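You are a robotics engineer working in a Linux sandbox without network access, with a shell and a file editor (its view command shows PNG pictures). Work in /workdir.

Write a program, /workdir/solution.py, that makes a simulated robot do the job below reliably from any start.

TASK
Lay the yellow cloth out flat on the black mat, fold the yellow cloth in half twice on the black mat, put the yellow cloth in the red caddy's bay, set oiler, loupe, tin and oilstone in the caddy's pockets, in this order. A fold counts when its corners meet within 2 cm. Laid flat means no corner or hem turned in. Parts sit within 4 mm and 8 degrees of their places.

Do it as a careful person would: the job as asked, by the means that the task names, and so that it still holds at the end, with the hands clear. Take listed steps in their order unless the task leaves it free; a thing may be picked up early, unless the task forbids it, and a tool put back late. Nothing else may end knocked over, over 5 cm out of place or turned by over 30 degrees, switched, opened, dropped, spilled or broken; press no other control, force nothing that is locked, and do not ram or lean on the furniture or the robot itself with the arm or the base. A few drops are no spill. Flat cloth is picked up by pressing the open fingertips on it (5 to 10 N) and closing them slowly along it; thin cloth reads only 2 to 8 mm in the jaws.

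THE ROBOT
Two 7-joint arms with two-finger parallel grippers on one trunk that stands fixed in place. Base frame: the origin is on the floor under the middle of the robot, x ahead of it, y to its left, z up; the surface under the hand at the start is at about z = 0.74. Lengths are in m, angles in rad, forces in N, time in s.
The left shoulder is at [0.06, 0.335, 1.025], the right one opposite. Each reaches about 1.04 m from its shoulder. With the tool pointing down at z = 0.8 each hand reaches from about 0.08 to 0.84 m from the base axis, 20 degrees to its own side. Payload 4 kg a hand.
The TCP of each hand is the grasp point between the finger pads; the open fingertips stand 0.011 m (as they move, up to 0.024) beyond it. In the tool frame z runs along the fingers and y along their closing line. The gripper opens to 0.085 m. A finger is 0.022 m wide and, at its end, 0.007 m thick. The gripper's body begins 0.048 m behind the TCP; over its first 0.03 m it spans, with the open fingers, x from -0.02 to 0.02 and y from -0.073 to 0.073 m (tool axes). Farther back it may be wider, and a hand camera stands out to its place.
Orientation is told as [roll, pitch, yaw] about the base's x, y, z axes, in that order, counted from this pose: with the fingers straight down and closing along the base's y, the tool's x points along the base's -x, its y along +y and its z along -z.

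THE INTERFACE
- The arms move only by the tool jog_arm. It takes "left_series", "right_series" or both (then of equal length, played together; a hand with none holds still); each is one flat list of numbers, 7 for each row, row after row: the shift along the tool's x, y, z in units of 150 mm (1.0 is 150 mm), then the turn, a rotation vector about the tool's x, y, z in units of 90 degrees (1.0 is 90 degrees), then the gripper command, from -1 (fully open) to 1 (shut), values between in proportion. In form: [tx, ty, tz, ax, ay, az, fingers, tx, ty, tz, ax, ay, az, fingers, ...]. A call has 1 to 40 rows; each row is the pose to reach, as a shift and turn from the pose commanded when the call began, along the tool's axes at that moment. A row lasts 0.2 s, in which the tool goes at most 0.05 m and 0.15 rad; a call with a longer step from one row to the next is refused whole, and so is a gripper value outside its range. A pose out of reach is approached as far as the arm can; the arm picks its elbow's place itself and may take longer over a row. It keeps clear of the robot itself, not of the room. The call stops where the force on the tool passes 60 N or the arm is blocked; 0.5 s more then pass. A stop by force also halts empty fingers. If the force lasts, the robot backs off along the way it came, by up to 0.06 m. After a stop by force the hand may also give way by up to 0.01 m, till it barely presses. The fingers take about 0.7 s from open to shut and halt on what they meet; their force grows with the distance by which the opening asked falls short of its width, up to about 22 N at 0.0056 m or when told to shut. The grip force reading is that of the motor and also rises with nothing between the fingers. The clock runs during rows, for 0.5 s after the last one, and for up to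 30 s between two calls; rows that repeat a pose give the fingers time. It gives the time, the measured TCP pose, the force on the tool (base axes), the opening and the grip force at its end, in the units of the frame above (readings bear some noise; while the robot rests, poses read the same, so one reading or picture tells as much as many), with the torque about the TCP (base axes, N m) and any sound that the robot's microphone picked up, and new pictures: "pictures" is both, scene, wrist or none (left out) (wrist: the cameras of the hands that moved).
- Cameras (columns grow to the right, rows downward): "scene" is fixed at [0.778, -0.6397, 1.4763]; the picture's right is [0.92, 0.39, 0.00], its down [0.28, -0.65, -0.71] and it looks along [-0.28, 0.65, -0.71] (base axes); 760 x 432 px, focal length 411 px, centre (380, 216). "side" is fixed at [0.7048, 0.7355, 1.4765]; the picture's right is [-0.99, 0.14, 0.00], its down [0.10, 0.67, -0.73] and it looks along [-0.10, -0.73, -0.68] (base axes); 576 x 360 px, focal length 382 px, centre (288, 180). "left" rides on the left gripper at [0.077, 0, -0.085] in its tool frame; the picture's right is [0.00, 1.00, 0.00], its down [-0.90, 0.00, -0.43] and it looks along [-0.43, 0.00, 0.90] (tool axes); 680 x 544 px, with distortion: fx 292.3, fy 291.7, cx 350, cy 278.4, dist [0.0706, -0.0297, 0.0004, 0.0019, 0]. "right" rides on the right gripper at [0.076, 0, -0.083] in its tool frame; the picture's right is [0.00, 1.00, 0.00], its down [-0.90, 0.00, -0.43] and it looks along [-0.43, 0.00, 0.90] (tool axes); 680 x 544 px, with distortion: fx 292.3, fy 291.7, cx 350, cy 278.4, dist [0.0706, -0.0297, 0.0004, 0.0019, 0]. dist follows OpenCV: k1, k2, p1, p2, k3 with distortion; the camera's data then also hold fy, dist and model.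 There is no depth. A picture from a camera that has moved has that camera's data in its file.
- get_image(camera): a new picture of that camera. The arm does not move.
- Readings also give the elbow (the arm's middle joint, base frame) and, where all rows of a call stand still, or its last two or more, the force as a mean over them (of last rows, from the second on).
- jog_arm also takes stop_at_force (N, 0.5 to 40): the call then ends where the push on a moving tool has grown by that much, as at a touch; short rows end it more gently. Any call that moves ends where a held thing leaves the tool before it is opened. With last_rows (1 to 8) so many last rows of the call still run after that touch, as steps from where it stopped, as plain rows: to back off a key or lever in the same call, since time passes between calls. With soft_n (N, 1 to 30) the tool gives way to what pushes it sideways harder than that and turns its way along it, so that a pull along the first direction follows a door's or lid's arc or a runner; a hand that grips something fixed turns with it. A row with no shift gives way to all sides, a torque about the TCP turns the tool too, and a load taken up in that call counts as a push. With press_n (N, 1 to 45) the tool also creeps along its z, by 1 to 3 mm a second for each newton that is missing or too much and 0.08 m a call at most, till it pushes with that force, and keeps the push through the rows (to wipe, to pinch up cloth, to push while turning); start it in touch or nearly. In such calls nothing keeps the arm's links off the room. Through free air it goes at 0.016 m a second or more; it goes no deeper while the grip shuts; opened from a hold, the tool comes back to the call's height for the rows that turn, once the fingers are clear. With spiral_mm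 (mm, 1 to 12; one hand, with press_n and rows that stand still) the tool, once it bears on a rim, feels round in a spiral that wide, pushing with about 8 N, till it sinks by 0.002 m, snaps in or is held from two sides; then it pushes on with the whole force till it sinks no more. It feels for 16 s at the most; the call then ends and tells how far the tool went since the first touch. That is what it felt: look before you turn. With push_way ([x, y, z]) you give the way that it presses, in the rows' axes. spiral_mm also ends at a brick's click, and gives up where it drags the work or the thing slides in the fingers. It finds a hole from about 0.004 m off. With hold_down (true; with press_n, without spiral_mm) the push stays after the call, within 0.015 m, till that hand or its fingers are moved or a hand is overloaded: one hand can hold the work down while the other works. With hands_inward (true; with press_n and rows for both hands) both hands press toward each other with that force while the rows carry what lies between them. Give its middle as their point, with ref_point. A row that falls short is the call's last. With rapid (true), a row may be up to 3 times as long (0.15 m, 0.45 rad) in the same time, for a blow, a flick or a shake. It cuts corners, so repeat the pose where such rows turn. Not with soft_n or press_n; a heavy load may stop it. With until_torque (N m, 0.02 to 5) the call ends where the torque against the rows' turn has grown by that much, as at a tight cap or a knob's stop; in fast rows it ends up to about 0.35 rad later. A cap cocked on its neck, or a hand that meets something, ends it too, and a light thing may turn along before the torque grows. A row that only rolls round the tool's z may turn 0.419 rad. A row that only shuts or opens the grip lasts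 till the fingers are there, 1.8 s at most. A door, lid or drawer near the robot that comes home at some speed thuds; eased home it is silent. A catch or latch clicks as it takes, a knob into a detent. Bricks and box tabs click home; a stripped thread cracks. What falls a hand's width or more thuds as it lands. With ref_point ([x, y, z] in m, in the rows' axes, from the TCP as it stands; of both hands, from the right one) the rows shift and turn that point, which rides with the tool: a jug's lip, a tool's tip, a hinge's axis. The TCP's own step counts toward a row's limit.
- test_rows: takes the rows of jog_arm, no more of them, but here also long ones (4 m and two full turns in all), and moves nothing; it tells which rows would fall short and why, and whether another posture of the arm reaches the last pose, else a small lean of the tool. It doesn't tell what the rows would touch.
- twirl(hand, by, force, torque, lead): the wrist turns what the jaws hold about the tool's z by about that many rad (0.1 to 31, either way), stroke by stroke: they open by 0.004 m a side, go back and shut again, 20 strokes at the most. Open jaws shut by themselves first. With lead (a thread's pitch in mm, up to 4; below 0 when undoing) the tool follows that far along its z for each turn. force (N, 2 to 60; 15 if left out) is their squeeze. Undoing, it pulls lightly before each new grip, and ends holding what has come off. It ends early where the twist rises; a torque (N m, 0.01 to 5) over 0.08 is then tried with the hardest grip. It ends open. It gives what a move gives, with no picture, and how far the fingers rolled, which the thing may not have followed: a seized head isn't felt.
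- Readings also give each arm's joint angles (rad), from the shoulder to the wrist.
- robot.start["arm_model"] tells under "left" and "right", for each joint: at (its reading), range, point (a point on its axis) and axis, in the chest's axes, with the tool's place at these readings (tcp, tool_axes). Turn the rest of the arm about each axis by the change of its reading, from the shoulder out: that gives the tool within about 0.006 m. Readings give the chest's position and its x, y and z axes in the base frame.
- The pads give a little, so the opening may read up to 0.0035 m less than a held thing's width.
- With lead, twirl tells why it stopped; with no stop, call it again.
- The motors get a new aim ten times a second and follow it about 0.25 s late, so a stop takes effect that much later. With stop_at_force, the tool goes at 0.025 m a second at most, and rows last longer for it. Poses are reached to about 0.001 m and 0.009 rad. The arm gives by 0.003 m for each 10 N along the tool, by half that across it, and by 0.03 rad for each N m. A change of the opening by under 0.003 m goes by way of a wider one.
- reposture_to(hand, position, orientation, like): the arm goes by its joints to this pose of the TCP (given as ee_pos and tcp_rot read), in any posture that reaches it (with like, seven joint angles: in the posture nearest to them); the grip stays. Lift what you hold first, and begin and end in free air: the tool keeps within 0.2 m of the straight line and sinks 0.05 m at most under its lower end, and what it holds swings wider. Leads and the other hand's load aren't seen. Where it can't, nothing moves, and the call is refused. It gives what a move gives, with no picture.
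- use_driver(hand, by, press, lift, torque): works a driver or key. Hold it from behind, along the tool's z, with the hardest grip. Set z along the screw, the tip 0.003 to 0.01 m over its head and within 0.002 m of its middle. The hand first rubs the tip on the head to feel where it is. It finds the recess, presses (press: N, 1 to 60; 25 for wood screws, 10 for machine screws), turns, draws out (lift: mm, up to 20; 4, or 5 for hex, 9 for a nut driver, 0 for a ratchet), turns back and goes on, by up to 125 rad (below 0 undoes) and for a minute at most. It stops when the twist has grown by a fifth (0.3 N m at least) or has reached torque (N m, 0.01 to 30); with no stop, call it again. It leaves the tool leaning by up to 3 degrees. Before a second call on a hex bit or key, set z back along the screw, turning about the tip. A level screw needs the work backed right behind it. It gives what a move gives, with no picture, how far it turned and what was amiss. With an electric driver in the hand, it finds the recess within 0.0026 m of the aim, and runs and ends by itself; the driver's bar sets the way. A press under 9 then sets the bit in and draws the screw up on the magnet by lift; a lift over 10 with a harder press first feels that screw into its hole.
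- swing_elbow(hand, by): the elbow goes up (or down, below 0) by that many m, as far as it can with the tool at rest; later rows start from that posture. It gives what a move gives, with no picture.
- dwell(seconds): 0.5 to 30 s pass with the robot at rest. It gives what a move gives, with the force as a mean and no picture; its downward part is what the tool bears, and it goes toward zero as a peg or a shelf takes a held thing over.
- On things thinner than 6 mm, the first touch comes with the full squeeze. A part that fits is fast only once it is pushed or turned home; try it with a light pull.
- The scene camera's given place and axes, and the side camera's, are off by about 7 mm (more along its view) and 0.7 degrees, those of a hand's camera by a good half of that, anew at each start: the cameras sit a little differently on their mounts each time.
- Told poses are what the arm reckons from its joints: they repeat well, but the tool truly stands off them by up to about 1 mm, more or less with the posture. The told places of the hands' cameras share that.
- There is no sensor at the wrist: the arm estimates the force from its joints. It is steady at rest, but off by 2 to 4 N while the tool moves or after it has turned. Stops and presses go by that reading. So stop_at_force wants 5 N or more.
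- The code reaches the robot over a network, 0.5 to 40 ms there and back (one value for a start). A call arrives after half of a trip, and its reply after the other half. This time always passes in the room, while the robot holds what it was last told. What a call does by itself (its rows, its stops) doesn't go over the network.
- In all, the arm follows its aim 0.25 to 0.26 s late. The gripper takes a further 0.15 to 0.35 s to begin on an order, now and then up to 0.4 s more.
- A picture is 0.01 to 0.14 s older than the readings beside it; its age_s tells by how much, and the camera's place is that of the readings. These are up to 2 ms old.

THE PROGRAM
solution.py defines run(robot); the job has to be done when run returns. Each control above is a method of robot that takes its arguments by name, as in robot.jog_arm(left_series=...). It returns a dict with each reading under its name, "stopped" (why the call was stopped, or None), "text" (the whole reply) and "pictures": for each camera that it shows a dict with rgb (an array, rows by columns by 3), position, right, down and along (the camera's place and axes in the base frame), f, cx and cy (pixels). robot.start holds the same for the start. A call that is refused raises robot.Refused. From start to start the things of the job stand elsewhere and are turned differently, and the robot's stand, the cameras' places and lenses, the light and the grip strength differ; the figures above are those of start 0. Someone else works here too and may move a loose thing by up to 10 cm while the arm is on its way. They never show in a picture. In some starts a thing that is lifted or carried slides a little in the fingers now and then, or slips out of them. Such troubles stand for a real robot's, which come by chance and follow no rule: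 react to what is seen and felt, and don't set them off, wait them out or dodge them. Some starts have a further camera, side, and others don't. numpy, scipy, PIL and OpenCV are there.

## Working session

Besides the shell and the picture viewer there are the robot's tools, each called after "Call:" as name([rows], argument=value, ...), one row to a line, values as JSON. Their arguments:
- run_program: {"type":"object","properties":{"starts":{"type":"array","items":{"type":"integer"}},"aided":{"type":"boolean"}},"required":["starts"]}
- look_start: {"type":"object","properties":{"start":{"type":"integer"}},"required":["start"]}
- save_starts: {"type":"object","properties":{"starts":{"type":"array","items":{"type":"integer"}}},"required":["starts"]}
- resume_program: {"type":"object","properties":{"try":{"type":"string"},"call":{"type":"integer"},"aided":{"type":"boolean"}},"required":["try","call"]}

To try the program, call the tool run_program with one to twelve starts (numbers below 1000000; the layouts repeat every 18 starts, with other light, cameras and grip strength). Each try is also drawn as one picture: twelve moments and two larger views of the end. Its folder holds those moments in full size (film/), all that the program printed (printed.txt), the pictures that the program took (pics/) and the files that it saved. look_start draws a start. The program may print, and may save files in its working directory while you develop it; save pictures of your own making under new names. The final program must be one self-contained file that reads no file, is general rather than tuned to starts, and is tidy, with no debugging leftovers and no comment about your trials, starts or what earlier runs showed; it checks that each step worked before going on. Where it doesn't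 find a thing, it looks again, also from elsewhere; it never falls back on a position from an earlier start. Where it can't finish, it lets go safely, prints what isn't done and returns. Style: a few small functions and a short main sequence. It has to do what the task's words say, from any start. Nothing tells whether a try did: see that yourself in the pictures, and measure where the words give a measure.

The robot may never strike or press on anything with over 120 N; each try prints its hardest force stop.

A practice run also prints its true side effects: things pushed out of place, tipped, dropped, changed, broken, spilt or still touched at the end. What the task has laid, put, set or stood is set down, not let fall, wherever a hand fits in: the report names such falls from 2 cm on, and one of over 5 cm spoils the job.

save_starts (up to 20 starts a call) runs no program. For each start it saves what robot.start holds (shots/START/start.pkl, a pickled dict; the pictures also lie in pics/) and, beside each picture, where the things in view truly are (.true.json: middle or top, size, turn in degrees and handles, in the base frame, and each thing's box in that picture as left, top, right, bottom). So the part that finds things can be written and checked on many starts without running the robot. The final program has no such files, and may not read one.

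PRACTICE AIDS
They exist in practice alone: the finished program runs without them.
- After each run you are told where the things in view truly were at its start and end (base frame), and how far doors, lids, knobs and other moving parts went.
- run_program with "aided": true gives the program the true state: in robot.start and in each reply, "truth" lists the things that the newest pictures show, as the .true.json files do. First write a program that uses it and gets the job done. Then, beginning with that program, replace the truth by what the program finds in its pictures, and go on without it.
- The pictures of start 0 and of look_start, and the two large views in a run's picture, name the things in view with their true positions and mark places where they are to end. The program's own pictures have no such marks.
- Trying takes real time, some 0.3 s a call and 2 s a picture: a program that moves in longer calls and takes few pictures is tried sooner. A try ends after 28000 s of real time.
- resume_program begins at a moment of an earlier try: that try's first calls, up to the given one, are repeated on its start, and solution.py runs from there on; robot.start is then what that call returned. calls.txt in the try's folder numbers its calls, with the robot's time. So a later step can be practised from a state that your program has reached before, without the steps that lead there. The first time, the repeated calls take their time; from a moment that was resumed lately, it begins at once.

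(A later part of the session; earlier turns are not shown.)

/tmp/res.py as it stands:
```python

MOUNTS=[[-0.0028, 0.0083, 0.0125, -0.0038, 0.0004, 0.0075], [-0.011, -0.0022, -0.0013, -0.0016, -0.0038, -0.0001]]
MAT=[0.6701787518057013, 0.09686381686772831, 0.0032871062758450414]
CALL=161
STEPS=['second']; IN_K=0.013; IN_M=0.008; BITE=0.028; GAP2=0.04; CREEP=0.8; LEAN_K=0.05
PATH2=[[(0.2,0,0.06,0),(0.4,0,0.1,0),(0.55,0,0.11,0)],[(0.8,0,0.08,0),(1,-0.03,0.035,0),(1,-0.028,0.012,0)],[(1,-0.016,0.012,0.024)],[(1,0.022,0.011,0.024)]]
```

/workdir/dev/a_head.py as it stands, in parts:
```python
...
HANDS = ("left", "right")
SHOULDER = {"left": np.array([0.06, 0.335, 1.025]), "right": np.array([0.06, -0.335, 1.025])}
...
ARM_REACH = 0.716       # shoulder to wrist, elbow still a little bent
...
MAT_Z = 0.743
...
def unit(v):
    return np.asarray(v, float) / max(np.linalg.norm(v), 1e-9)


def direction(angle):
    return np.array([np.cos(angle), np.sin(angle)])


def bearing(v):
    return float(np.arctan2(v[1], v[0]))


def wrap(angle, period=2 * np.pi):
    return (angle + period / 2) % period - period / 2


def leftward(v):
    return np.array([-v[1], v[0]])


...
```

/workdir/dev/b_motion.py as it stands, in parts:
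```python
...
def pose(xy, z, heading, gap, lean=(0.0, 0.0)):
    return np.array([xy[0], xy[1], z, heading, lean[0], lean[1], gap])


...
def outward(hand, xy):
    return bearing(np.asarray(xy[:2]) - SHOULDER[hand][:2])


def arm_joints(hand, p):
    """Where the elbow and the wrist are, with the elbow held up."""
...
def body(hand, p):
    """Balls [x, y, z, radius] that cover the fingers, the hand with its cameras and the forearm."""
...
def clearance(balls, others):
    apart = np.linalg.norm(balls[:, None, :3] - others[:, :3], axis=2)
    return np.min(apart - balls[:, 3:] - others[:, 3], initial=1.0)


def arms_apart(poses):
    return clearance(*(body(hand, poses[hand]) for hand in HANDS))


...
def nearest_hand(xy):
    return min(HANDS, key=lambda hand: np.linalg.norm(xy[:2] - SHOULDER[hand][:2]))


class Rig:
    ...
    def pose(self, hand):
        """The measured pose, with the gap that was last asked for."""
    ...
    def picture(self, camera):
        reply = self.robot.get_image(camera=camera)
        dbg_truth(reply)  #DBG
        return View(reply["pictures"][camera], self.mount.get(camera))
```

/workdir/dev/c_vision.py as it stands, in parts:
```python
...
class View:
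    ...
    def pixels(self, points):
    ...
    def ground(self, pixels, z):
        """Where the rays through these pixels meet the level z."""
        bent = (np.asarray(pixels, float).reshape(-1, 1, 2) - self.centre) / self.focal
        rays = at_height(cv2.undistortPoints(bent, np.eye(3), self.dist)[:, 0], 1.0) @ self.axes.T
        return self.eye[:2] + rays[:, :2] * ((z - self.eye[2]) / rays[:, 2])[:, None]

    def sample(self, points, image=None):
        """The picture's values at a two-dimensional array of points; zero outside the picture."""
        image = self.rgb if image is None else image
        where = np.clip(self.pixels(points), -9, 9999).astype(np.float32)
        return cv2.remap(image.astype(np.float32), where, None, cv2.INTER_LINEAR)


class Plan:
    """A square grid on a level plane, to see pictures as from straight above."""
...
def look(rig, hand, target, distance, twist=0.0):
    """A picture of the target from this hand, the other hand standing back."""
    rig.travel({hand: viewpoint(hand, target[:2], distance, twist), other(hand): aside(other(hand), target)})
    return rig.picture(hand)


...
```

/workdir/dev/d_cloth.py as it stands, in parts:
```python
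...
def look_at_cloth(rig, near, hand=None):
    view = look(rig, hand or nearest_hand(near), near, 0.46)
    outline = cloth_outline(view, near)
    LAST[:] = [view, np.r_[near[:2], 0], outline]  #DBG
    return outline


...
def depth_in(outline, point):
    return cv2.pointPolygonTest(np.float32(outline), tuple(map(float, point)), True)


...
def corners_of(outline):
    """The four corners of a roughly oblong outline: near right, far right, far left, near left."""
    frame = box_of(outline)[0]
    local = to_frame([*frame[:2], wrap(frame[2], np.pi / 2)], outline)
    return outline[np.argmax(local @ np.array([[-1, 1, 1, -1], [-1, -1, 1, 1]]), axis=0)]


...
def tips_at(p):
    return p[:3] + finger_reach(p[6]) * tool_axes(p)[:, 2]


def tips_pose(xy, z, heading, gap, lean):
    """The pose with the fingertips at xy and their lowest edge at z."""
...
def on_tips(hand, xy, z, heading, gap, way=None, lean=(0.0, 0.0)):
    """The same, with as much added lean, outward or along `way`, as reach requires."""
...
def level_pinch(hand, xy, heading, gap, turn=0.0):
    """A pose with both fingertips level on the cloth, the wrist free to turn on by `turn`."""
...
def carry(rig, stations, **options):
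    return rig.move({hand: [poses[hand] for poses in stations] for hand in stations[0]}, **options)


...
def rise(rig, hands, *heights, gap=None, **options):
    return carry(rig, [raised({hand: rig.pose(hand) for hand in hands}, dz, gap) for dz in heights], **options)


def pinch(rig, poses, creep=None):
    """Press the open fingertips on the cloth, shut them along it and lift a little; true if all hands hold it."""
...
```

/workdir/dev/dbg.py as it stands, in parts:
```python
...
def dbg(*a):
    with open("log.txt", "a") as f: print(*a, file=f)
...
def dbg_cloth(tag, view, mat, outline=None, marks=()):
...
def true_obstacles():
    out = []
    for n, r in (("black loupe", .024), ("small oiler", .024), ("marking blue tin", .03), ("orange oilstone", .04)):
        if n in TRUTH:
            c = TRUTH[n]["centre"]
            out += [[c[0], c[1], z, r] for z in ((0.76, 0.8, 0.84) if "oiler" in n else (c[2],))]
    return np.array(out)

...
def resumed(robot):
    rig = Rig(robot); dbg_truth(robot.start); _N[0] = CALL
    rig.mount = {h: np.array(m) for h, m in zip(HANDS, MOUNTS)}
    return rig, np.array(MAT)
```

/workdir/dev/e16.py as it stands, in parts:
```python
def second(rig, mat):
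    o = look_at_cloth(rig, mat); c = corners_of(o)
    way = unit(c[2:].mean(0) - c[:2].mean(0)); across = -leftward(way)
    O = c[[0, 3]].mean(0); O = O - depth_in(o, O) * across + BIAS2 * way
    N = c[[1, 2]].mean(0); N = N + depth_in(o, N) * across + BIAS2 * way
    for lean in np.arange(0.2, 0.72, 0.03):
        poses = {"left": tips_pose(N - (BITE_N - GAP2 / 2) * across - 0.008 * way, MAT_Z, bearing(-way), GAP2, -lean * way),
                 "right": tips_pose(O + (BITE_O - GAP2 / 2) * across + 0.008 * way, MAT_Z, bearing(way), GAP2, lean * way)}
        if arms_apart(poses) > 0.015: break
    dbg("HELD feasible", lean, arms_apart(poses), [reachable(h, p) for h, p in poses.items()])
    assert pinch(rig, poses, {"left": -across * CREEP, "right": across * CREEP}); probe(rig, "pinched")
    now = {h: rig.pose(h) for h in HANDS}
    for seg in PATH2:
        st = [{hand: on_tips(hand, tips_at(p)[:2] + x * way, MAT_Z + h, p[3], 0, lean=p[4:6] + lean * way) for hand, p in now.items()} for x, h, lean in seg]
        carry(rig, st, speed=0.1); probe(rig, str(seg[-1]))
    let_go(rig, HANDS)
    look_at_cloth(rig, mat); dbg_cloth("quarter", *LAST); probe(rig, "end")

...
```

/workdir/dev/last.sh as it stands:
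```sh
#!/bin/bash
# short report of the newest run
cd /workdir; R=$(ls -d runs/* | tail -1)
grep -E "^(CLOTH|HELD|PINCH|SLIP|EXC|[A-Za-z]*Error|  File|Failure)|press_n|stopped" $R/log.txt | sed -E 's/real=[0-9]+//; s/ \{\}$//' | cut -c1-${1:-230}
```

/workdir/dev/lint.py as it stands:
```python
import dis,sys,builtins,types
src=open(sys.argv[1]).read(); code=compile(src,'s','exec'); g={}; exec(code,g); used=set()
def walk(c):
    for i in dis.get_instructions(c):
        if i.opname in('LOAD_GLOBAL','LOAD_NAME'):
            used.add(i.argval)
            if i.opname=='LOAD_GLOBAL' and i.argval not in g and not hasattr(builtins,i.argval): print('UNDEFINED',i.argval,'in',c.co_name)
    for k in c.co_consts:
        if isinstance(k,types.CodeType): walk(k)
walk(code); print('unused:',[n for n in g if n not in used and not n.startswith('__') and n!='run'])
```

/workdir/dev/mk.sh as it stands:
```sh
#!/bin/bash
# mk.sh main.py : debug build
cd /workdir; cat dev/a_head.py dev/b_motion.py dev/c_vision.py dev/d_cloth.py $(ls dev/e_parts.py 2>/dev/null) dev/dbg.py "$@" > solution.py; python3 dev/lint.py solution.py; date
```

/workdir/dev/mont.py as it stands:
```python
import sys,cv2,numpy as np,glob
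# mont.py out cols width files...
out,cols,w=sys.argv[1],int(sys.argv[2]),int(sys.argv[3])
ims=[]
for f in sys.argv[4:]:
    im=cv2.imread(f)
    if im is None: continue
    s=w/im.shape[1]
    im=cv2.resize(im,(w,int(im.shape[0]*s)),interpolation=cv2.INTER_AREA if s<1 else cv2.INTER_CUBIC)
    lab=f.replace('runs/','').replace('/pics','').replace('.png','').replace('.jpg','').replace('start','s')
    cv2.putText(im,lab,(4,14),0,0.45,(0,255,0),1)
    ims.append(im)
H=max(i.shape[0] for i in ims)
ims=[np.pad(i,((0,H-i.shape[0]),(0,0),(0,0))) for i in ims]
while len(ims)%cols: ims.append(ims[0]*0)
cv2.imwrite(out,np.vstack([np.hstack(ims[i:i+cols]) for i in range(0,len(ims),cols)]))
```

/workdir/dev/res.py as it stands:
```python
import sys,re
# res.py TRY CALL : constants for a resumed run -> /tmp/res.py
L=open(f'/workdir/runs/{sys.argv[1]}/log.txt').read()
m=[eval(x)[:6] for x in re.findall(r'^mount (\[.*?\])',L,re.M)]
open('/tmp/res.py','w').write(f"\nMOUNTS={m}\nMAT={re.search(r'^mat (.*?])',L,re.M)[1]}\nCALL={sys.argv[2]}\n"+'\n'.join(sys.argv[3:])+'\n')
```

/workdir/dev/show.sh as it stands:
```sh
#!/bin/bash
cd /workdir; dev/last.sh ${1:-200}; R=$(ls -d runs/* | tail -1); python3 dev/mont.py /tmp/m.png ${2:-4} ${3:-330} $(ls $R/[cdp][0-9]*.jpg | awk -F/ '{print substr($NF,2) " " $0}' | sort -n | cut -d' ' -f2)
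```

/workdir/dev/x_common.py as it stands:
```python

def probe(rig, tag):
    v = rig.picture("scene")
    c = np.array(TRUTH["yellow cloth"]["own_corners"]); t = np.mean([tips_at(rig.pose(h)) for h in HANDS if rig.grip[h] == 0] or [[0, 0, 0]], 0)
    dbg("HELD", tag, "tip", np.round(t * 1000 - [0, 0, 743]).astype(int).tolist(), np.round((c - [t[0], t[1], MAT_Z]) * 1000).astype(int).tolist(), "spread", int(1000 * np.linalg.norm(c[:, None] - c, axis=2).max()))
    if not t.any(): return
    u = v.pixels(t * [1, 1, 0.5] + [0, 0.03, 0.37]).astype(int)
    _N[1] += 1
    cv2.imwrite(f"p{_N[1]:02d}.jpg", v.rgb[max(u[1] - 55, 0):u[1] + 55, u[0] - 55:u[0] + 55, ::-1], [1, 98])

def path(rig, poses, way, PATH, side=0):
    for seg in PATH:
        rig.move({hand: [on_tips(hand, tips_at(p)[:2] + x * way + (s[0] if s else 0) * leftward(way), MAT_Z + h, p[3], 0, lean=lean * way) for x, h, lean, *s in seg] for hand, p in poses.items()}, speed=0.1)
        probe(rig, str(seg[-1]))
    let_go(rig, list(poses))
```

View /tmp/m.png

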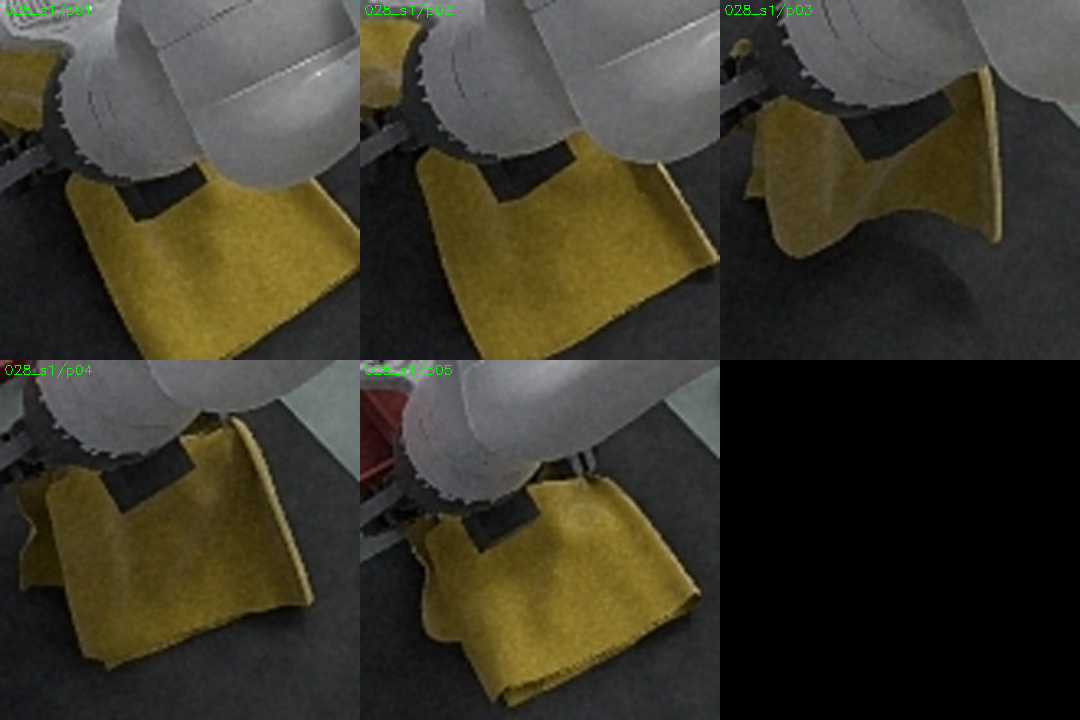

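```bash
cd /workdir && cat >> dev/x_common.py <<'EOF'

def wrist_pic(rig, hand):
    v = rig.picture(hand); _N[1] += 1; cv2.imwrite(f"c{_N[1]:02d}.jpg", v.rgb[130:470, 180:520, ::-1], [1, 95])
EOF
cat > dev/e18.py <<'EOF'

def second(rig, mat):
    o = look_at_cloth(rig, mat); c = corners_of(o)
    way = unit(c[2:].mean(0) - c[:2].mean(0)); across = -leftward(way)
    A = c[1] + PART * (c[0] - c[1]); A = A - depth_in(o, A) * way
    B = c[2] + PART * (c[3] - c[2]); B = B + depth_in(o, B) * way
    p = level_pinch("left", A + (BITE - GAP2 / 2) * way, bearing(across), GAP2)
    assert pinch(rig, {"left": p}, {"left": way * CREEP}); probe(rig, "pinched")
    st = lambda t, x, h, gap, lean: {"left": on_tips("left", A + t * (B - A) + x * way, MAT_Z + h, p[3], gap, lean=-lean * way)}
    for seg in PATH2:
        carry(rig, [st(*s) for s in seg], speed=0.07); probe(rig, str(seg[-1]))
        if seg[-1][2] < 0.02: wrist_pic(rig, "left")
    rise(rig, ["left"], 0.02, 0.1)
    look_at_cloth(rig, mat); dbg_cloth("quarter", *LAST); probe(rig, "end")

@guarded
def run(robot):
    rig, mat = resumed(robot)
    for step in STEPS: globals()[step](rig, mat)
EOF
python3 dev/res.py 010_start1 161 "STEPS=['second']; PART=0.35; BITE=0.028; GAP2=0.04; CREEP=0.8" "PATH2=[[(0.2,0,0.06,0,0.1),(0.4,0,0.1,0,0.3),(0.55,0,0.11,0,0.4)],[(0.8,0,0.08,0,0.6),(1,-0.028,0.035,0,0.7),(1,-0.024,0.008,0,0.7)],[(1,-0.022,0.008,0.016,0.7)],[(1,0.022,0.012,0.016,0.7)]]"; dev/mk.sh /tmp/res.py dev/x_common.py dev/e18.py; rm /tmp/m.png
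```

```text
unused: ['find_mat', 'calibrate', 'spread', 'fold_once', 'fold_again', 'stow', 'path', 'second']
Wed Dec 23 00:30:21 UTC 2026
```

Call:
resume_program(try="018_start1", call=161, aided=true)

```text
start 1: the program ran to its end; ended at 427 s after 23 calls; force stops 0; side effects: none; picture: runs/030_start1/film.png
truly, at the start (base frame, m): yellow cloth middle [0.387, -0.197, 0.756], its own corners [[0.313, -0.264, 0.741], [0.369, -0.156, 0.741], [0.421, -0.118, 0.762], [0.328, -0.276, 0.744]], 25% lying open; black mat top [0.67, 0.095, 0.743], turned -90.0 degrees; red caddy's bay top [0.732, -0.26, 0.744], turned -90.0 degrees; black loupe middle [0.413, -0.075, 0.76], turned -11.0 degrees; small oiler middle [0.525, -0.432, 0.799], turned 89.0 degrees; marking blue tin middle [0.468, -0.208, 0.756], turned -169.0 degrees; orange oilstone middle [0.483, -0.337, 0.752], turned 46.0 degrees; red caddy middle [0.7, -0.26, 0.755], turned -90.0 degrees; blue plug middle [0.682, -0.483, 0.751], turned -90.0 degrees; blue lead middle [0.562, -0.525, 0.746]; blue plug middle [0.682, -0.567, 0.751], turned -90.0 degrees; yellow plug middle [0.682, -0.633, 0.751], turned -90.0 degrees; yellow lead middle [0.562, -0.675, 0.746]
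truly, at the end (base frame, m): yellow cloth middle [0.616, 0.126, 0.749], its own corners [[0.673, 0.217, 0.745], [0.663, 0.214, 0.751], [0.723, 0.048, 0.75], [0.654, 0.214, 0.771]], 35% lying open; black mat top [0.67, 0.095, 0.743], turned -90.0 degrees; red caddy's bay top [0.732, -0.26, 0.744], turned -90.0 degrees; black loupe middle [0.413, -0.075, 0.76], turned -11.0 degrees; small oiler middle [0.525, -0.432, 0.799], turned 89.0 degrees; marking blue tin middle [0.468, -0.208, 0.756], turned -169.0 degrees; orange oilstone middle [0.483, -0.337, 0.752], turned 46.0 degrees; red caddy middle [0.7, -0.26, 0.755], turned -90.0 degrees; blue lead middle [0.562, -0.525, 0.746]; blue plug middle [0.682, -0.483, 0.751], turned -90.0 degrees
```

```bash
cd /workdir && dev/show.sh 200 5 280
```

```text
  #167 t=411.5  {'press_n': 9} | l [0.621, -0.056, 0.769, 0.004, 0.004, -0.012] gap=0.002 F=[-0.5, -2.9, 8.8]
HELD pinched tip [619, -53, 15] [[52, 269, 1], [43, 267, 9], [41, -26, 1], [27, -16, 11]] spread 295
HELD (0.55, 0, 0.11, 0, 0.4) tip [619, 88, 114] [[52, 128, 1], [43, 126, 9], [65, -135, 18], [40, -5, 129]] spread 263
HELD (1, -0.024, 0.008, 0, 0.7) tip [618, 201, 12] [[55, 16, 1], [45, 13, 8], [104, -154, 7], [40, 11, 29]] spread 178
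HELD (1, -0.022, 0.008, 0.016, 0.7) tip [0, 0, -743] [[673, 217, 1], [663, 214, 8], [723, 48, 7], [658, 213, 28]] spread 178
HELD (1, 0.022, 0.012, 0.016, 0.7) tip [0, 0, -743] [[673, 217, 2], [663, 214, 8], [723, 48, 7], [654, 214, 28]] spread 180
CLOTH quarter [[0.673, 0.217, 0.745], [0.663, 0.214, 0.751], [0.723, 0.048, 0.75], [0.654, 0.214, 0.771]] 0.35 0.771 hems [0.012, 0.177, 0.181, 0.032]
HELD end tip [0, 0, -743] [[673, 217, 2], [663, 214, 8], [723, 48, 7], [654, 214, 28]] spread 180
```

View /tmp/m.png

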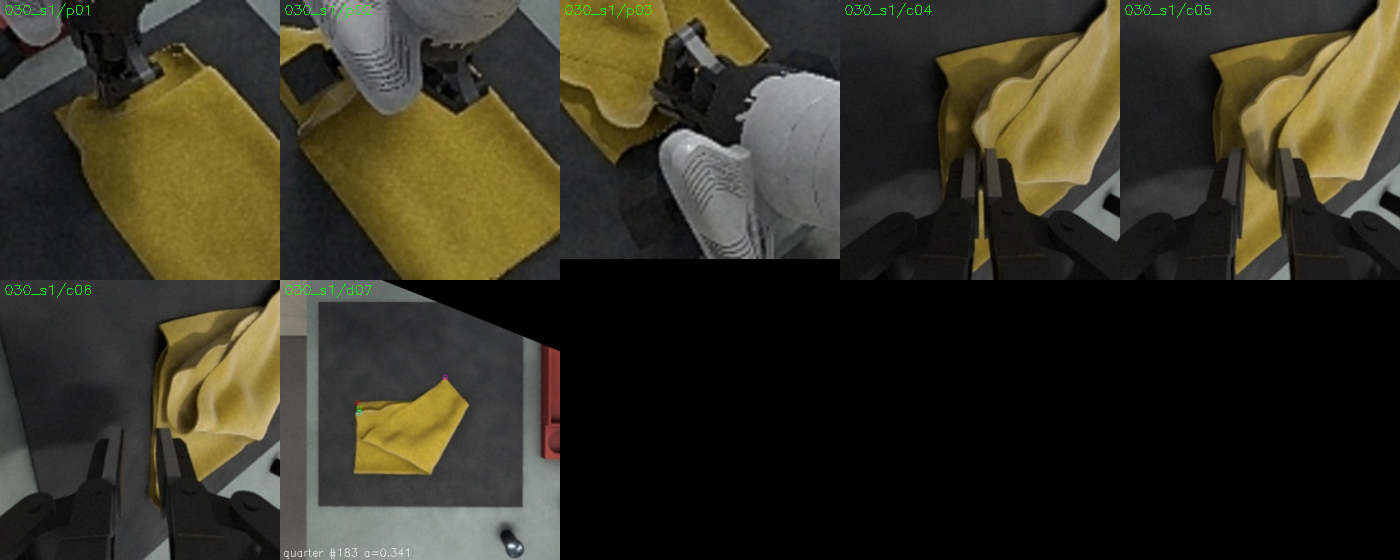

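```bash
cd /workdir && cat >> dev/x_common.py <<'EOF'

def corner_pinch(hand, corner, inward, lean=0.0, depth=0.013, gap=0.07):
    out = outward(hand, corner)
    heading = out + wrap(bearing(inward) - out, np.pi)
    way = direction(heading)
    p = on_tips(hand, corner + depth * inward, MAT_Z, heading, gap, way, lean * way)
    return on_tips(hand, corner + depth * inward + way * min(0.04 * np.linalg.norm(p[4:6]), 0.008), MAT_Z, heading, gap, way, lean * way)

from scipy.optimize import minimize
def arranged(wishes, obstacles, room=0.03):
    def poses(x, more=0):
        return {h: tips_pose(w[0], w[1], w[2], max(w[3], more), w[4] + l) for (h, w), l in zip(wishes.items(), x.reshape(-1, 2))}
    def slack(x):
        ps = poses(x, room)
        return np.array([arms_apart(ps) - 0.01] + [v for h, p in ps.items() for v in (ARM_REACH - 0.002 - np.linalg.norm(arm_joints(h, p)[1] - SHOULDER[h]), clearance(body(h, p), obstacles) - 0.005)]) * 10
    x0 = np.concatenate([0.3 * direction(outward(h, w[0])) - w[4] for h, w in wishes.items()])
    r = minimize(lambda x: x @ x, x0, constraints={"type": "ineq", "fun": slack}, method="SLSQP", options={"maxiter": 25, "ftol": 1e-4})
    dbg("HELD arranged", [np.round(p[4:6], 2).tolist() for p in poses(r.x).values()], slack(r.x).min().round(3))
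    return poses(r.x)
EOF
cat > dev/e19.py <<'EOF'

def second(rig, mat):
    o = look_at_cloth(rig, mat); c = corners_of(o)
    way = unit(c[2:].mean(0) - c[:2].mean(0)); across = -leftward(way)
    for lean in np.arange(0, 0.72, 0.03):
        poses = {"left": corner_pinch("left", c[1], unit(way - across), 0, DK, GAP2), "right": corner_pinch("right", c[0], unit(way + across), lean, DM, GAP2)}
        if arms_apart(poses) > 0.008: break
    assert pinch(rig, poses, {'left': -across * EASE / GAP2, 'right': across * EASE / GAP2}); probe(rig, "pinched")
    now = {h: rig.pose(h) for h in HANDS}
    def st(t, x, h, gap, lean):
        return arranged({hand: (tips_at(p)[:2] - ((tips_at(p)[:2] - c[k]) @ way) * way + t * (c[2] - c[1]) + x * way, MAT_Z + h, p[3] + t * yaw, gap, -lean * way * (hand == "left"))
                         for (hand, p), k, yaw in zip(now.items(), (1, 0), YAW)}, true_obstacles())
    for seg in PATH2:
        carry(rig, [st(*s) for s in seg], speed=0.07); probe(rig, str(seg[-1]))
        if seg[-1][2] < 0.02: wrist_pic(rig, "left")
    rise(rig, HANDS, 0.02, 0.039); rise(rig, HANDS, 0.039)
    look_at_cloth(rig, mat); dbg_cloth("quarter", *LAST); probe(rig, "end")

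@guarded
def run(robot):
    rig, mat = resumed(robot)
    for step in STEPS: globals()[step](rig, mat)
EOF
python3 dev/res.py 010_start1 161 "STEPS=['second']; DK=0.011; DM=0.008; EASE=0.005; GAP2=0.06; YAW=(-1.3,1.0)" "PATH2=[[(0.2,0,0.06,0,0),(0.4,0,0.1,0,0),(0.55,0,0.11,0,0.1)],[(0.8,0,0.08,0,0.3),(1,-0.015,0.035,0,0.5),(1,-0.01,0.01,0,0.5)],[(1,-0.01,0.01,0.03,0.5)]]"; dev/mk.sh /tmp/res.py dev/x_common.py dev/e19.py; rm /tmp/m.png
```

```text
unused: ['find_mat', 'calibrate', 'spread', 'fold_once', 'fold_again', 'stow', 'path', 'second']
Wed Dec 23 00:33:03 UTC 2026
```

Call:
resume_program(try="018_start1", call=161, aided=true)

```text
start 1: the program ran to its end; ended at 432 s after 21 calls; force stops 0; side effects: none; picture: runs/031_start1/film.png
truly, at the start (base frame, m): yellow cloth middle [0.387, -0.197, 0.756], its own corners [[0.313, -0.264, 0.741], [0.369, -0.156, 0.741], [0.421, -0.118, 0.762], [0.328, -0.276, 0.744]], 25% lying open; black mat top [0.67, 0.095, 0.743], turned -90.0 degrees; red caddy's bay top [0.732, -0.26, 0.744], turned -90.0 degrees; black loupe middle [0.413, -0.075, 0.76], turned -11.0 degrees; small oiler middle [0.525, -0.432, 0.799], turned 89.0 degrees; marking blue tin middle [0.468, -0.208, 0.756], turned -169.0 degrees; orange oilstone middle [0.483, -0.337, 0.752], turned 46.0 degrees; red caddy middle [0.7, -0.26, 0.755], turned -90.0 degrees; blue plug middle [0.682, -0.483, 0.751], turned -90.0 degrees; blue lead middle [0.562, -0.525, 0.746]; blue plug middle [0.682, -0.567, 0.751], turned -90.0 degrees; yellow plug middle [0.682, -0.633, 0.751], turned -90.0 degrees; yellow lead middle [0.562, -0.675, 0.746]
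truly, at the end (base frame, m): yellow cloth middle [0.602, 0.174, 0.751], its own corners [[0.665, 0.213, 0.744], [0.657, 0.211, 0.745], [0.649, 0.257, 0.761], [0.663, 0.258, 0.77]], 26% lying open; black mat top [0.67, 0.095, 0.743], turned -90.0 degrees; red caddy's bay top [0.732, -0.26, 0.744], turned -90.0 degrees; black loupe middle [0.413, -0.075, 0.76], turned -11.0 degrees; small oiler middle [0.525, -0.432, 0.799], turned 89.0 degrees; marking blue tin middle [0.468, -0.208, 0.756], turned -169.0 degrees; orange oilstone middle [0.483, -0.337, 0.752], turned 46.0 degrees; red caddy middle [0.7, -0.26, 0.755], turned -90.0 degrees; blue lead middle [0.562, -0.525, 0.746]; blue plug middle [0.682, -0.483, 0.751], turned -90.0 degrees
```

```bash
cd /workdir && dev/show.sh 200 3 400
```

```text
  #167 t=416.1  {'press_n': 9} | l [0.654, -0.071, 0.767, -0.786, 0.026, -0.021] gap=0.0016 F=[-0.1, 0.7, 8.7] | r [0.548, -0.058, 0.77, 0.791, 0.387, 0.388] gap=0.0027 F=[-2.9, -0.4, 8.7]
HELD pinched tip [606, -60, 17] [[56, 273, 5], [46, 268, 12], [40, -3, 27], [45, -8, 24]] spread 281
HELD arranged [[-0.14, -0.16], [0.3, 0.06]] -0.0
HELD arranged [[-0.19, -0.16], [0.31, 0.1]] -0.0
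HELD arranged [[-0.25, -0.23], [0.24, 0.13]] 0.0
HELD (0.55, 0, 0.11, 0, 0.1) tip [607, 92, 114] [[55, 121, 5], [44, 116, 12], [49, 9, 125], [49, 1, 123]] spread 168
HELD arranged [[-0.1, -0.45], [0.12, 0.16]] 0.0
HELD arranged [[-0.13, -0.52], [0.1, 0.05]] -0.0
HELD arranged [[-0.13, -0.51], [0.1, 0.05]] -0.0
HELD (1, -0.01, 0.01, 0, 0.5) tip [609, 215, 15] [[57, -3, 1], [48, -4, 1], [51, 13, 24], [46, 5, 25]] spread 28
HELD arranged [[-0.13, -0.51], [0.1, 0.05]] -0.0
HELD (1, -0.01, 0.01, 0.03, 0.5) tip [0, 0, -743] [[666, 213, 1], [657, 211, 2], [645, 253, 22], [658, 249, 34]] spread 49
CLOTH quarter [[0.665, 0.213, 0.744], [0.657, 0.211, 0.745], [0.649, 0.257, 0.761], [0.663, 0.258, 0.77]] 0.26 0.781 hems [0.008, 0.049, 0.017, 0.052]
HELD end tip [0, 0, -743] [[665, 213, 1], [657, 211, 2], [649, 257, 18], [663, 258, 27]] spread 53
```

View /tmp/m.png

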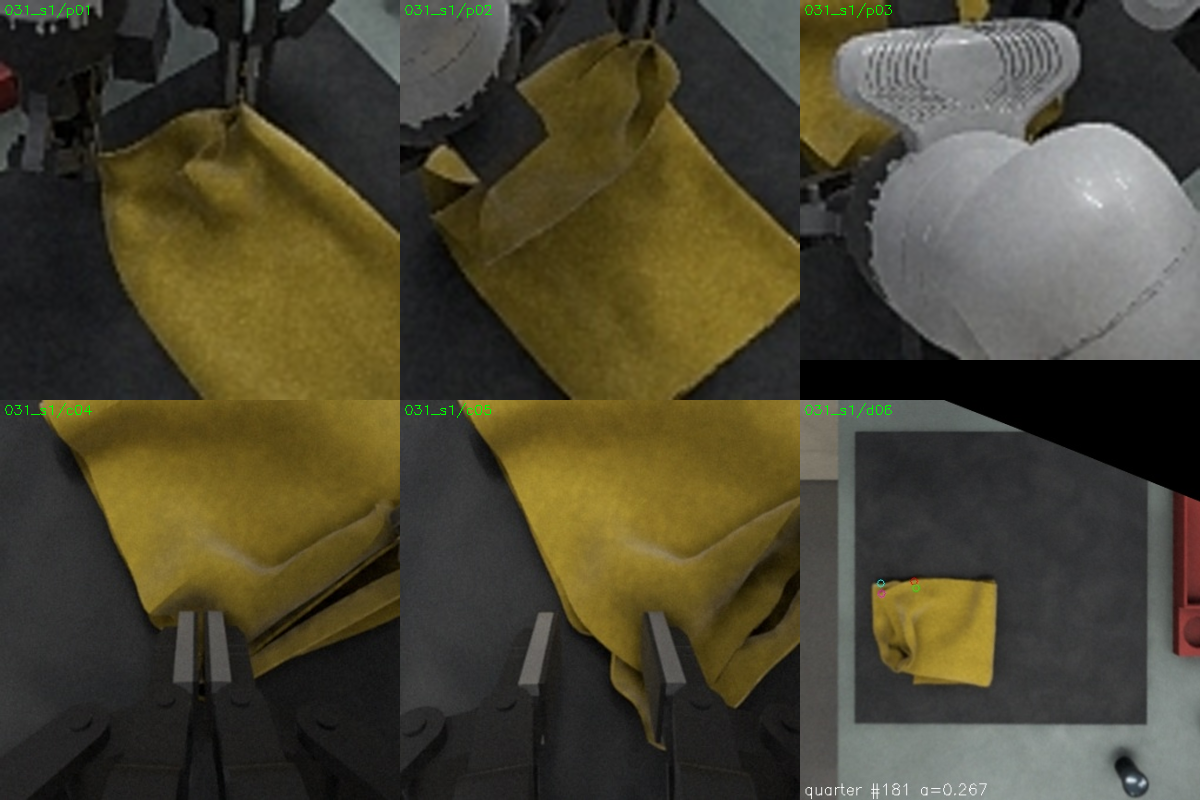

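```bash
cd /workdir && sed -i 's/    let_go(rig, HANDS)/    rig.play({h: [changed(rig.pose(h), dz, gap=0.035) for dz in (0, 0, 0, 0, 0, 0.015, 0.03, 0.05, 0.07)] for h in HANDS})/; s/probe(rig, "pinched")/probe(rig, "pinched"); wrist_pic(rig, "left")/; s/carry(rig, st, speed=0.1); probe(rig, str(seg\[-1\]))/carry(rig, st, speed=0.1); probe(rig, str(seg[-1])); seg[-1][1] > 0.13 and (wrist_pic(rig, "left"), wrist_pic(rig, "right"))/' dev/e16.py
python3 dev/res.py 010_start1 161 "STEPS=['second']; BIAS2=0.0; BITE_N=0.046; BITE_O=0.025; GAP2=0.054; CREEP=0.7" "PATH2=[[(0.02,0.06,0),(0.06,0.15,0),(0.15,0.145,0)],[(-0.08,0.078,0)],[(-0.165,0.012,0)]]"; dev/mk.sh /tmp/res.py dev/x_common.py dev/e16.py; rm /tmp/m.png
```

```text
unused: ['find_mat', 'calibrate', 'spread', 'fold_once', 'fold_again', 'stow', 'path', 'corner_pinch', 'arranged', 'second']
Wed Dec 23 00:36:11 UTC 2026
```

Call:
resume_program(try="018_start1", call=161, aided=true)

```text
start 1: the program ran to its end; ended at 431 s after 21 calls; force stops 0; side effects: none; picture: runs/032_start1/film.png
truly, at the start (base frame, m): yellow cloth middle [0.387, -0.197, 0.756], its own corners [[0.313, -0.264, 0.741], [0.369, -0.156, 0.741], [0.421, -0.118, 0.762], [0.328, -0.276, 0.744]], 25% lying open; black mat top [0.67, 0.095, 0.743], turned -90.0 degrees; red caddy's bay top [0.732, -0.26, 0.744], turned -90.0 degrees; black loupe middle [0.413, -0.075, 0.76], turned -11.0 degrees; small oiler middle [0.525, -0.432, 0.799], turned 89.0 degrees; marking blue tin middle [0.468, -0.208, 0.756], turned -169.0 degrees; orange oilstone middle [0.483, -0.337, 0.752], turned 46.0 degrees; red caddy middle [0.7, -0.26, 0.755], turned -90.0 degrees; blue plug middle [0.682, -0.483, 0.751], turned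 -90.0 degrees; blue lead middle [0.562, -0.525, 0.746]; blue plug middle [0.682, -0.567, 0.751], turned -90.0 degrees; yellow plug middle [0.682, -0.633, 0.751], turned -90.0 degrees; yellow lead middle [0.562, -0.675, 0.746]
truly, at the end (base frame, m): yellow cloth middle [0.571, -0.025, 0.752], its own corners [[0.654, 0.041, 0.744], [0.449, 0.053, 0.742], [0.535, 0.062, 0.744], [0.667, -0.028, 0.75]], 36% lying open; black mat top [0.67, 0.095, 0.743], turned -90.0 degrees; red caddy's bay top [0.732, -0.26, 0.744], turned -90.0 degrees; black loupe middle [0.413, -0.075, 0.76], turned -11.0 degrees; small oiler middle [0.525, -0.432, 0.799], turned 89.0 degrees; marking blue tin middle [0.468, -0.208, 0.756], turned -169.0 degrees; orange oilstone middle [0.483, -0.337, 0.752], turned 46.0 degrees; red caddy middle [0.7, -0.26, 0.755], turned -90.0 degrees; blue lead middle [0.562, -0.525, 0.746]; blue plug middle [0.682, -0.483, 0.751], turned -90.0 degrees
```

```bash
cd /workdir && dev/show.sh 200 4 330
```

```text
HELD feasible 0.62 0.016080639267323758 [np.True_, np.True_]
  #167 t=415.1  {'press_n': 9} | l [0.636, 0.071, 0.77, -1.568, 0.002, -0.625] gap=0.0109 F=[-0.2, 2.0, 7.7] | r [0.553, 0.084, 0.77, 1.578, 0.004, 0.623] gap=0.002 F=[-0.3, -0.5, 9.8]
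HELD pinched tip [593, 76, 23] [[82, 130, 1], [72, 130, 9], [60, -154, 1], [65, -145, 1]] spread 284
HELD (0.15, 0.145, 0) tip [591, 226, 152] [[62, 20, 31], [-27, 18, 6], [-56, -81, 1], [66, -48, 48]] spread 158
HELD (-0.08, 0.078, 0) tip [593, -4, 83] [[54, 96, 1], [-138, 124, 2], [-50, 105, 1], [58, 16, 5]] spread 223
HELD (-0.165, 0.012, 0) tip [593, -88, 19] [[61, 129, 1], [-143, 142, 6], [-58, 150, 1], [70, 59, 11]] spread 228
CLOTH quarter [[0.654, 0.041, 0.744], [0.449, 0.053, 0.742], [0.535, 0.062, 0.744], [0.667, -0.028, 0.75]] 0.36 0.774 hems [0.205, 0.086, 0.16, 0.07]
HELD end tip [0, 0, -743] [[654, 41, 1], [449, 53, -1], [535, 62, 1], [667, -28, 7]] spread 232
```

View /tmp/m.png

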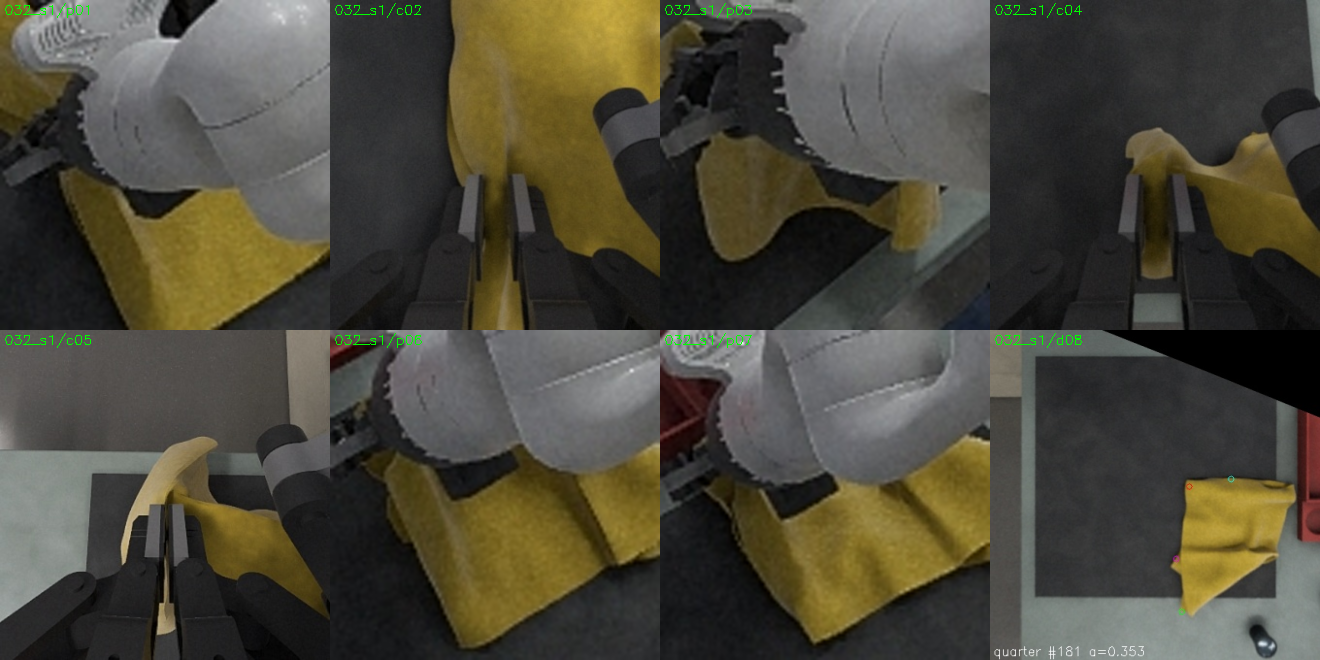

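```bash
cd /workdir && sed -i 's/ \* (hand == "left"))/)/; s/if seg\[-1\]\[2\] < 0.02: wrist_pic(rig, "left")/if seg[-1][2] < 0.025: wrist_pic(rig, "left"); wrist_pic(rig, "right")/; s/    look_at_cloth(rig, mat); dbg_cloth("quarter", \*LAST); probe(rig, "end")/    result(rig, mat)/' dev/e19.py
cat >> dev/x_common.py <<'EOF'

def result(rig, mat, tag="end"):
    rig.picture("scene"); N = np.array(TRUTH["yellow cloth"]["centre"][:2])
    v = look(rig, nearest_hand(N), N, 0.3)
    plan = Plan(N, 0.12 if TRUTH["yellow cloth"]["lies_open"] < 0.4 else 0.18, MAT_Z + 0.006, 0.0005)
    im = np.ascontiguousarray(v.sample(plan.points).astype(np.uint8)[..., ::-1])
    for k, col in zip(TRUTH["yellow cloth"]["own_corners"], ((0, 0, 255), (0, 255, 0), (255, 0, 255), (255, 255, 0))):
        cv2.circle(im, tuple(int(round(x)) for x in (v.ground(v.pixels(np.array(k)), MAT_Z + 0.006)[0] - plan.origin) / plan.step), 5, col, 1)
    _N[1] += 1; cv2.imwrite(f"c{_N[1]:02d}.jpg", im.transpose(1, 0, 2)[::-1, ::-1], [1, 95])
    probe(rig, f"{tag} open {TRUTH['yellow cloth']['lies_open']} top {TRUTH['yellow cloth']['top_z']}")
EOF
python3 dev/res.py 010_start1 161 "STEPS=['second']; DK=0.009; DM=0.006; EASE=0.005; GAP2=0.06; YAW=(-1.5,1.5)" "PATH2=[[(0.2,0,0.06,0,0),(0.4,0,0.1,0,0),(0.55,0,0.11,0,0.1)],[(0.75,0,0.08,0,0.3),(1,-0.045,0.04,0,0.5),(1,-0.038,0.018,0,0.5)],[(1,-0.038,0.018,0.035,0.5)]]"; dev/mk.sh /tmp/res.py dev/x_common.py dev/e19.py; rm /tmp/m.png
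```

```text
unused: ['find_mat', 'calibrate', 'spread', 'fold_once', 'fold_again', 'stow', 'path', 'second']
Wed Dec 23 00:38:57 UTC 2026
```

Call:
resume_program(try="018_start1", call=161, aided=true)

```text
start 1: the program ran to its end; ended at 439 s after 25 calls; force stops 0; side effects: none; picture: runs/033_start1/film.png
truly, at the start (base frame, m): yellow cloth middle [0.387, -0.197, 0.756], its own corners [[0.313, -0.264, 0.741], [0.369, -0.156, 0.741], [0.421, -0.118, 0.762], [0.328, -0.276, 0.744]], 25% lying open; black mat top [0.67, 0.095, 0.743], turned -90.0 degrees; red caddy's bay top [0.732, -0.26, 0.744], turned -90.0 degrees; black loupe middle [0.413, -0.075, 0.76], turned -11.0 degrees; small oiler middle [0.525, -0.432, 0.799], turned 89.0 degrees; marking blue tin middle [0.468, -0.208, 0.756], turned -169.0 degrees; orange oilstone middle [0.483, -0.337, 0.752], turned 46.0 degrees; red caddy middle [0.7, -0.26, 0.755], turned -90.0 degrees; blue plug middle [0.682, -0.483, 0.751], turned -90.0 degrees; blue lead middle [0.562, -0.525, 0.746]; blue plug middle [0.682, -0.567, 0.751], turned -90.0 degrees; yellow plug middle [0.682, -0.633, 0.751], turned -90.0 degrees; yellow lead middle [0.562, -0.675, 0.746]
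truly, at the end (base frame, m): yellow cloth middle [0.597, 0.156, 0.749], its own corners [[0.664, 0.221, 0.745], [0.662, 0.215, 0.744], [0.663, 0.22, 0.762], [0.629, 0.252, 0.748]], 28% lying open; black mat top [0.67, 0.095, 0.743], turned -90.0 degrees; red caddy's bay top [0.732, -0.26, 0.744], turned -90.0 degrees; black loupe middle [0.413, -0.075, 0.76], turned -11.0 degrees; small oiler middle [0.525, -0.432, 0.799], turned 89.0 degrees; marking blue tin middle [0.468, -0.208, 0.756], turned -169.0 degrees; orange oilstone middle [0.483, -0.337, 0.752], turned 46.0 degrees; red caddy middle [0.7, -0.26, 0.755], turned -90.0 degrees; blue lead middle [0.562, -0.525, 0.746]; blue plug middle [0.682, -0.483, 0.751], turned -90.0 degrees
```

```bash
cd /workdir && dev/show.sh 200 4 330
```

```text
  #167 t=411.9  {'press_n': 9} | l [0.658, -0.069, 0.765, -0.784, 0.026, -0.026] gap=0.0456 F=[-0.3, 0.6, -0.4] | r [0.543, -0.061, 0.767, 0.792, 0.36, 0.364] gap=0.046 F=[0.3, -0.1, -0.1] stopped in 
  #168 t=421.5  {'press_n': 9} | l [0.658, -0.072, 0.767, -0.788, 0.034, -0.033] gap=0.002 F=[-0.5, -0.6, 9.5] | r [0.547, -0.058, 0.77, 0.797, 0.363, 0.369] gap=0.0039 F=[-3.1, -0.5, 8.5]
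HELD pinched tip [607, -60, 17] [[62, 276, 2], [53, 274, 9], [46, -7, 16], [48, -8, 20]] spread 284
HELD arranged [[-0.1, -0.11], [0.32, 0.0]] -0.0
HELD arranged [[-0.14, -0.07], [0.36, -0.0]] -0.0
HELD arranged [[-0.22, -0.17], [0.29, -0.01]] -0.0
HELD (0.55, 0, 0.11, 0, 0.1) tip [608, 90, 114] [[61, 126, 2], [52, 124, 9], [46, 5, 117], [47, 5, 122]] spread 170
HELD arranged [[-0.16, -0.4], [0.29, -0.16]] 0.0
HELD arranged [[-0.1, -0.58], [0.27, -0.19]] -0.0
HELD arranged [[-0.09, -0.58], [0.27, -0.17]] -0.0
HELD (1, -0.038, 0.018, 0, 0.5) tip [607, 187, 24] [[66, 29, 1], [55, 28, 4], [50, 7, 26], [53, 9, 28]] spread 36
HELD arranged [[-0.09, -0.58], [0.27, -0.17]] -0.0
HELD (1, -0.038, 0.018, 0.035, 0.5) tip [0, 0, -743] [[664, 221, 2], [662, 215, 1], [662, 219, 22], [627, 252, 14]] spread 52
HELD end open 0.28 top 0.782 tip [0, 0, -743] [[664, 221, 2], [662, 215, 1], [663, 220, 19], [629, 252, 5]] spread 49
```

View /tmp/m.png

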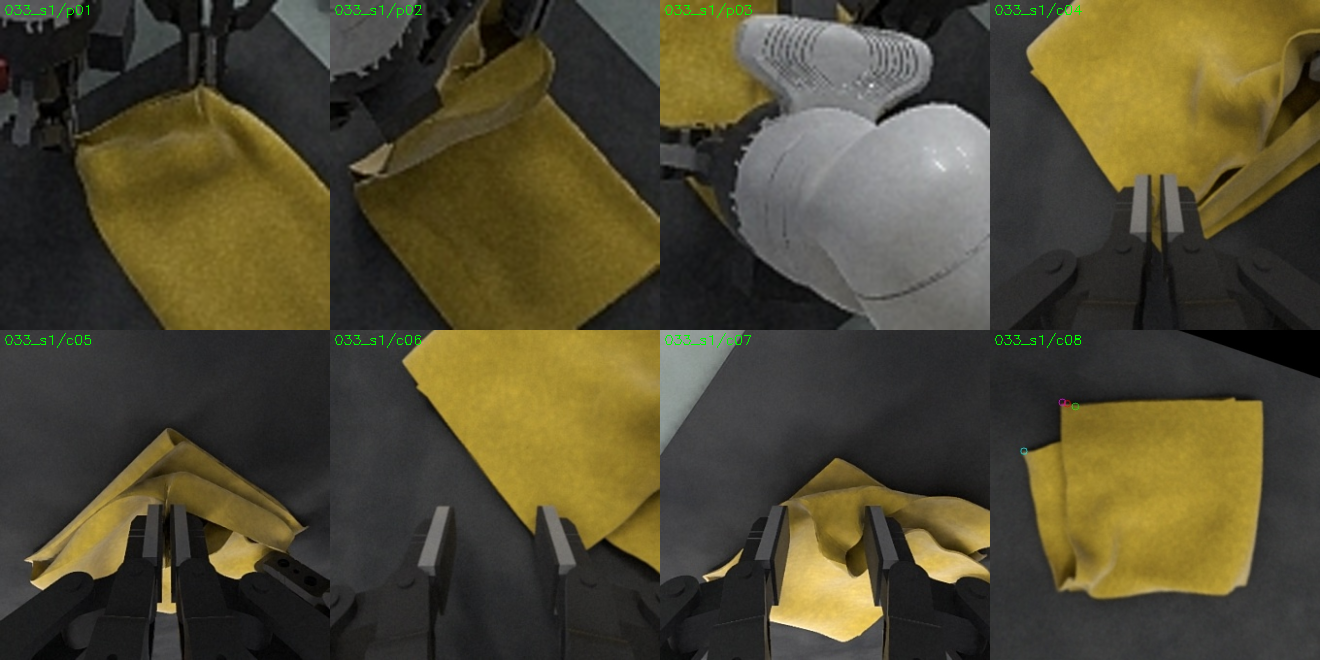

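```bash
cd /workdir && for r in 031 033; do grep -E "^  #1(69|7[0-9])" runs/${r}_start1/log.txt | sed -E 's/real=[0-9]+//' | cut -c1-220 | head -5; done; ls runs/033_start1/pics; python3 dev/mont.py /tmp/m.png 2 680 $(ls runs/033_start1/pics/*_left.png | sed -n '2,3p') $(ls runs/033_start1/pics/*_right.png | tail -2)
```

```text
  #170 t=421.2   | l [0.66, 0.094, 0.88, -1.499, -0.252, -0.23] gap=0.0016 F=[-4.2, 0.8, -0.6] | r [0.555, 0.092, 0.882, 1.345, 0.238, 0.133] gap=0.0027 F=[5.5, 1.2, -2.9]
  #172 t=424.8   | l [0.656, 0.225, 0.781, -2.087, -0.148, -0.512] gap=0.0016 F=[-8.3, 0.3, -0.7] | r [0.562, 0.216, 0.782, 1.783, 0.106, 0.046] gap=0.0031 F=[7.6, 0.7, 0.6]
  #175 t=426.1   | l [0.662, 0.226, 0.782, -2.083, -0.121, -0.509] gap=0.0296 F=[0.1, 0.9, 0.8] | r [0.552, 0.22, 0.776, 1.793, 0.099, 0.053] gap=0.03 F=[-0.2, -0.3, -2.9] MISS 0.007 q=[0.855, 1.251, -0.003, 0.555, 0.045
  #178 t=427.3   | l [0.662, 0.225, 0.822, -2.083, -0.12, -0.51] gap=0.0296 F=[0.2, 1.2, 1.2] | r [0.552, 0.22, 0.815, 1.793, 0.099, 0.054] gap=0.03 F=[-0.3, 0.9, -1.6]
  #179 t=428.0   | l [0.661, 0.226, 0.861, -2.083, -0.119, -0.508] gap=0.0296 F=[0.7, 1.4, -0.4] | r [0.552, 0.22, 0.852, 1.791, 0.097, 0.052] gap=0.03 F=[1.2, -0.3, -2.9]
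  #169 t=422.6   | l [0.656, -0.07, 0.781, -0.787, 0.027, -0.027] gap=0.002 F=[0.1, 0.2, -0.7] MISS 0.008 q=[0.571, 1.253, -0.066, 0.532, 0.056, 1.319, 0.185] | r [0.548, -0.058, 0.786, 0.795, 0.363, 0.367] gap=0.0039 F=
  #171 t=427.3   | l [0.658, 0.092, 0.88, -1.607, -0.229, -0.173] gap=0.0027 F=[-7.9, -0.1, -0.4] | r [0.555, 0.093, 0.882, 1.612, 0.303, -0.013] gap=0.0031 F=[8.6, 0.5, 0.3] MISS 0.007 q=[0.874, 0.808, 0.124, 1.222, 0.1
  #173 t=430.5   | l [0.654, 0.198, 0.787, -2.292, -0.118, -0.574] gap=0.0035 F=[-17.3, -0.5, 1.4] MISS 0.006 q=[-0.321, 1.176, -0.639, 1.082, 0.014, 1.101, 2.288] | r [0.557, 0.193, 0.792, 2.287, 0.29, -0.174] gap=0.003
  #177 t=431.8   | l [0.67, 0.2, 0.797, -2.286, -0.064, -0.576] gap=0.0355 F=[1.2, 0.9, 1.5] MISS 0.012 q=[-0.326, 1.162, -0.646, 1.073, 0.012, 1.073, 2.292] | r [0.537, 0.199, 0.784, 2.307, 0.238, -0.174] gap=0.0355 F=[
198_left.json
198_left.png
200_left.json
200_left.png
208_scene.json
208_scene.png
210_scene.json
210_scene.png
212_scene.json
212_scene.png
213_left.json
213_left.png
214_right.json
214_right.png
216_scene.json
216_scene.png
217_left.json
217_left.png
218_right.json
218_right.png
221_scene.json
221_scene.png
223_left.json
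223_left.png
224_scene.json
224_scene.png
```

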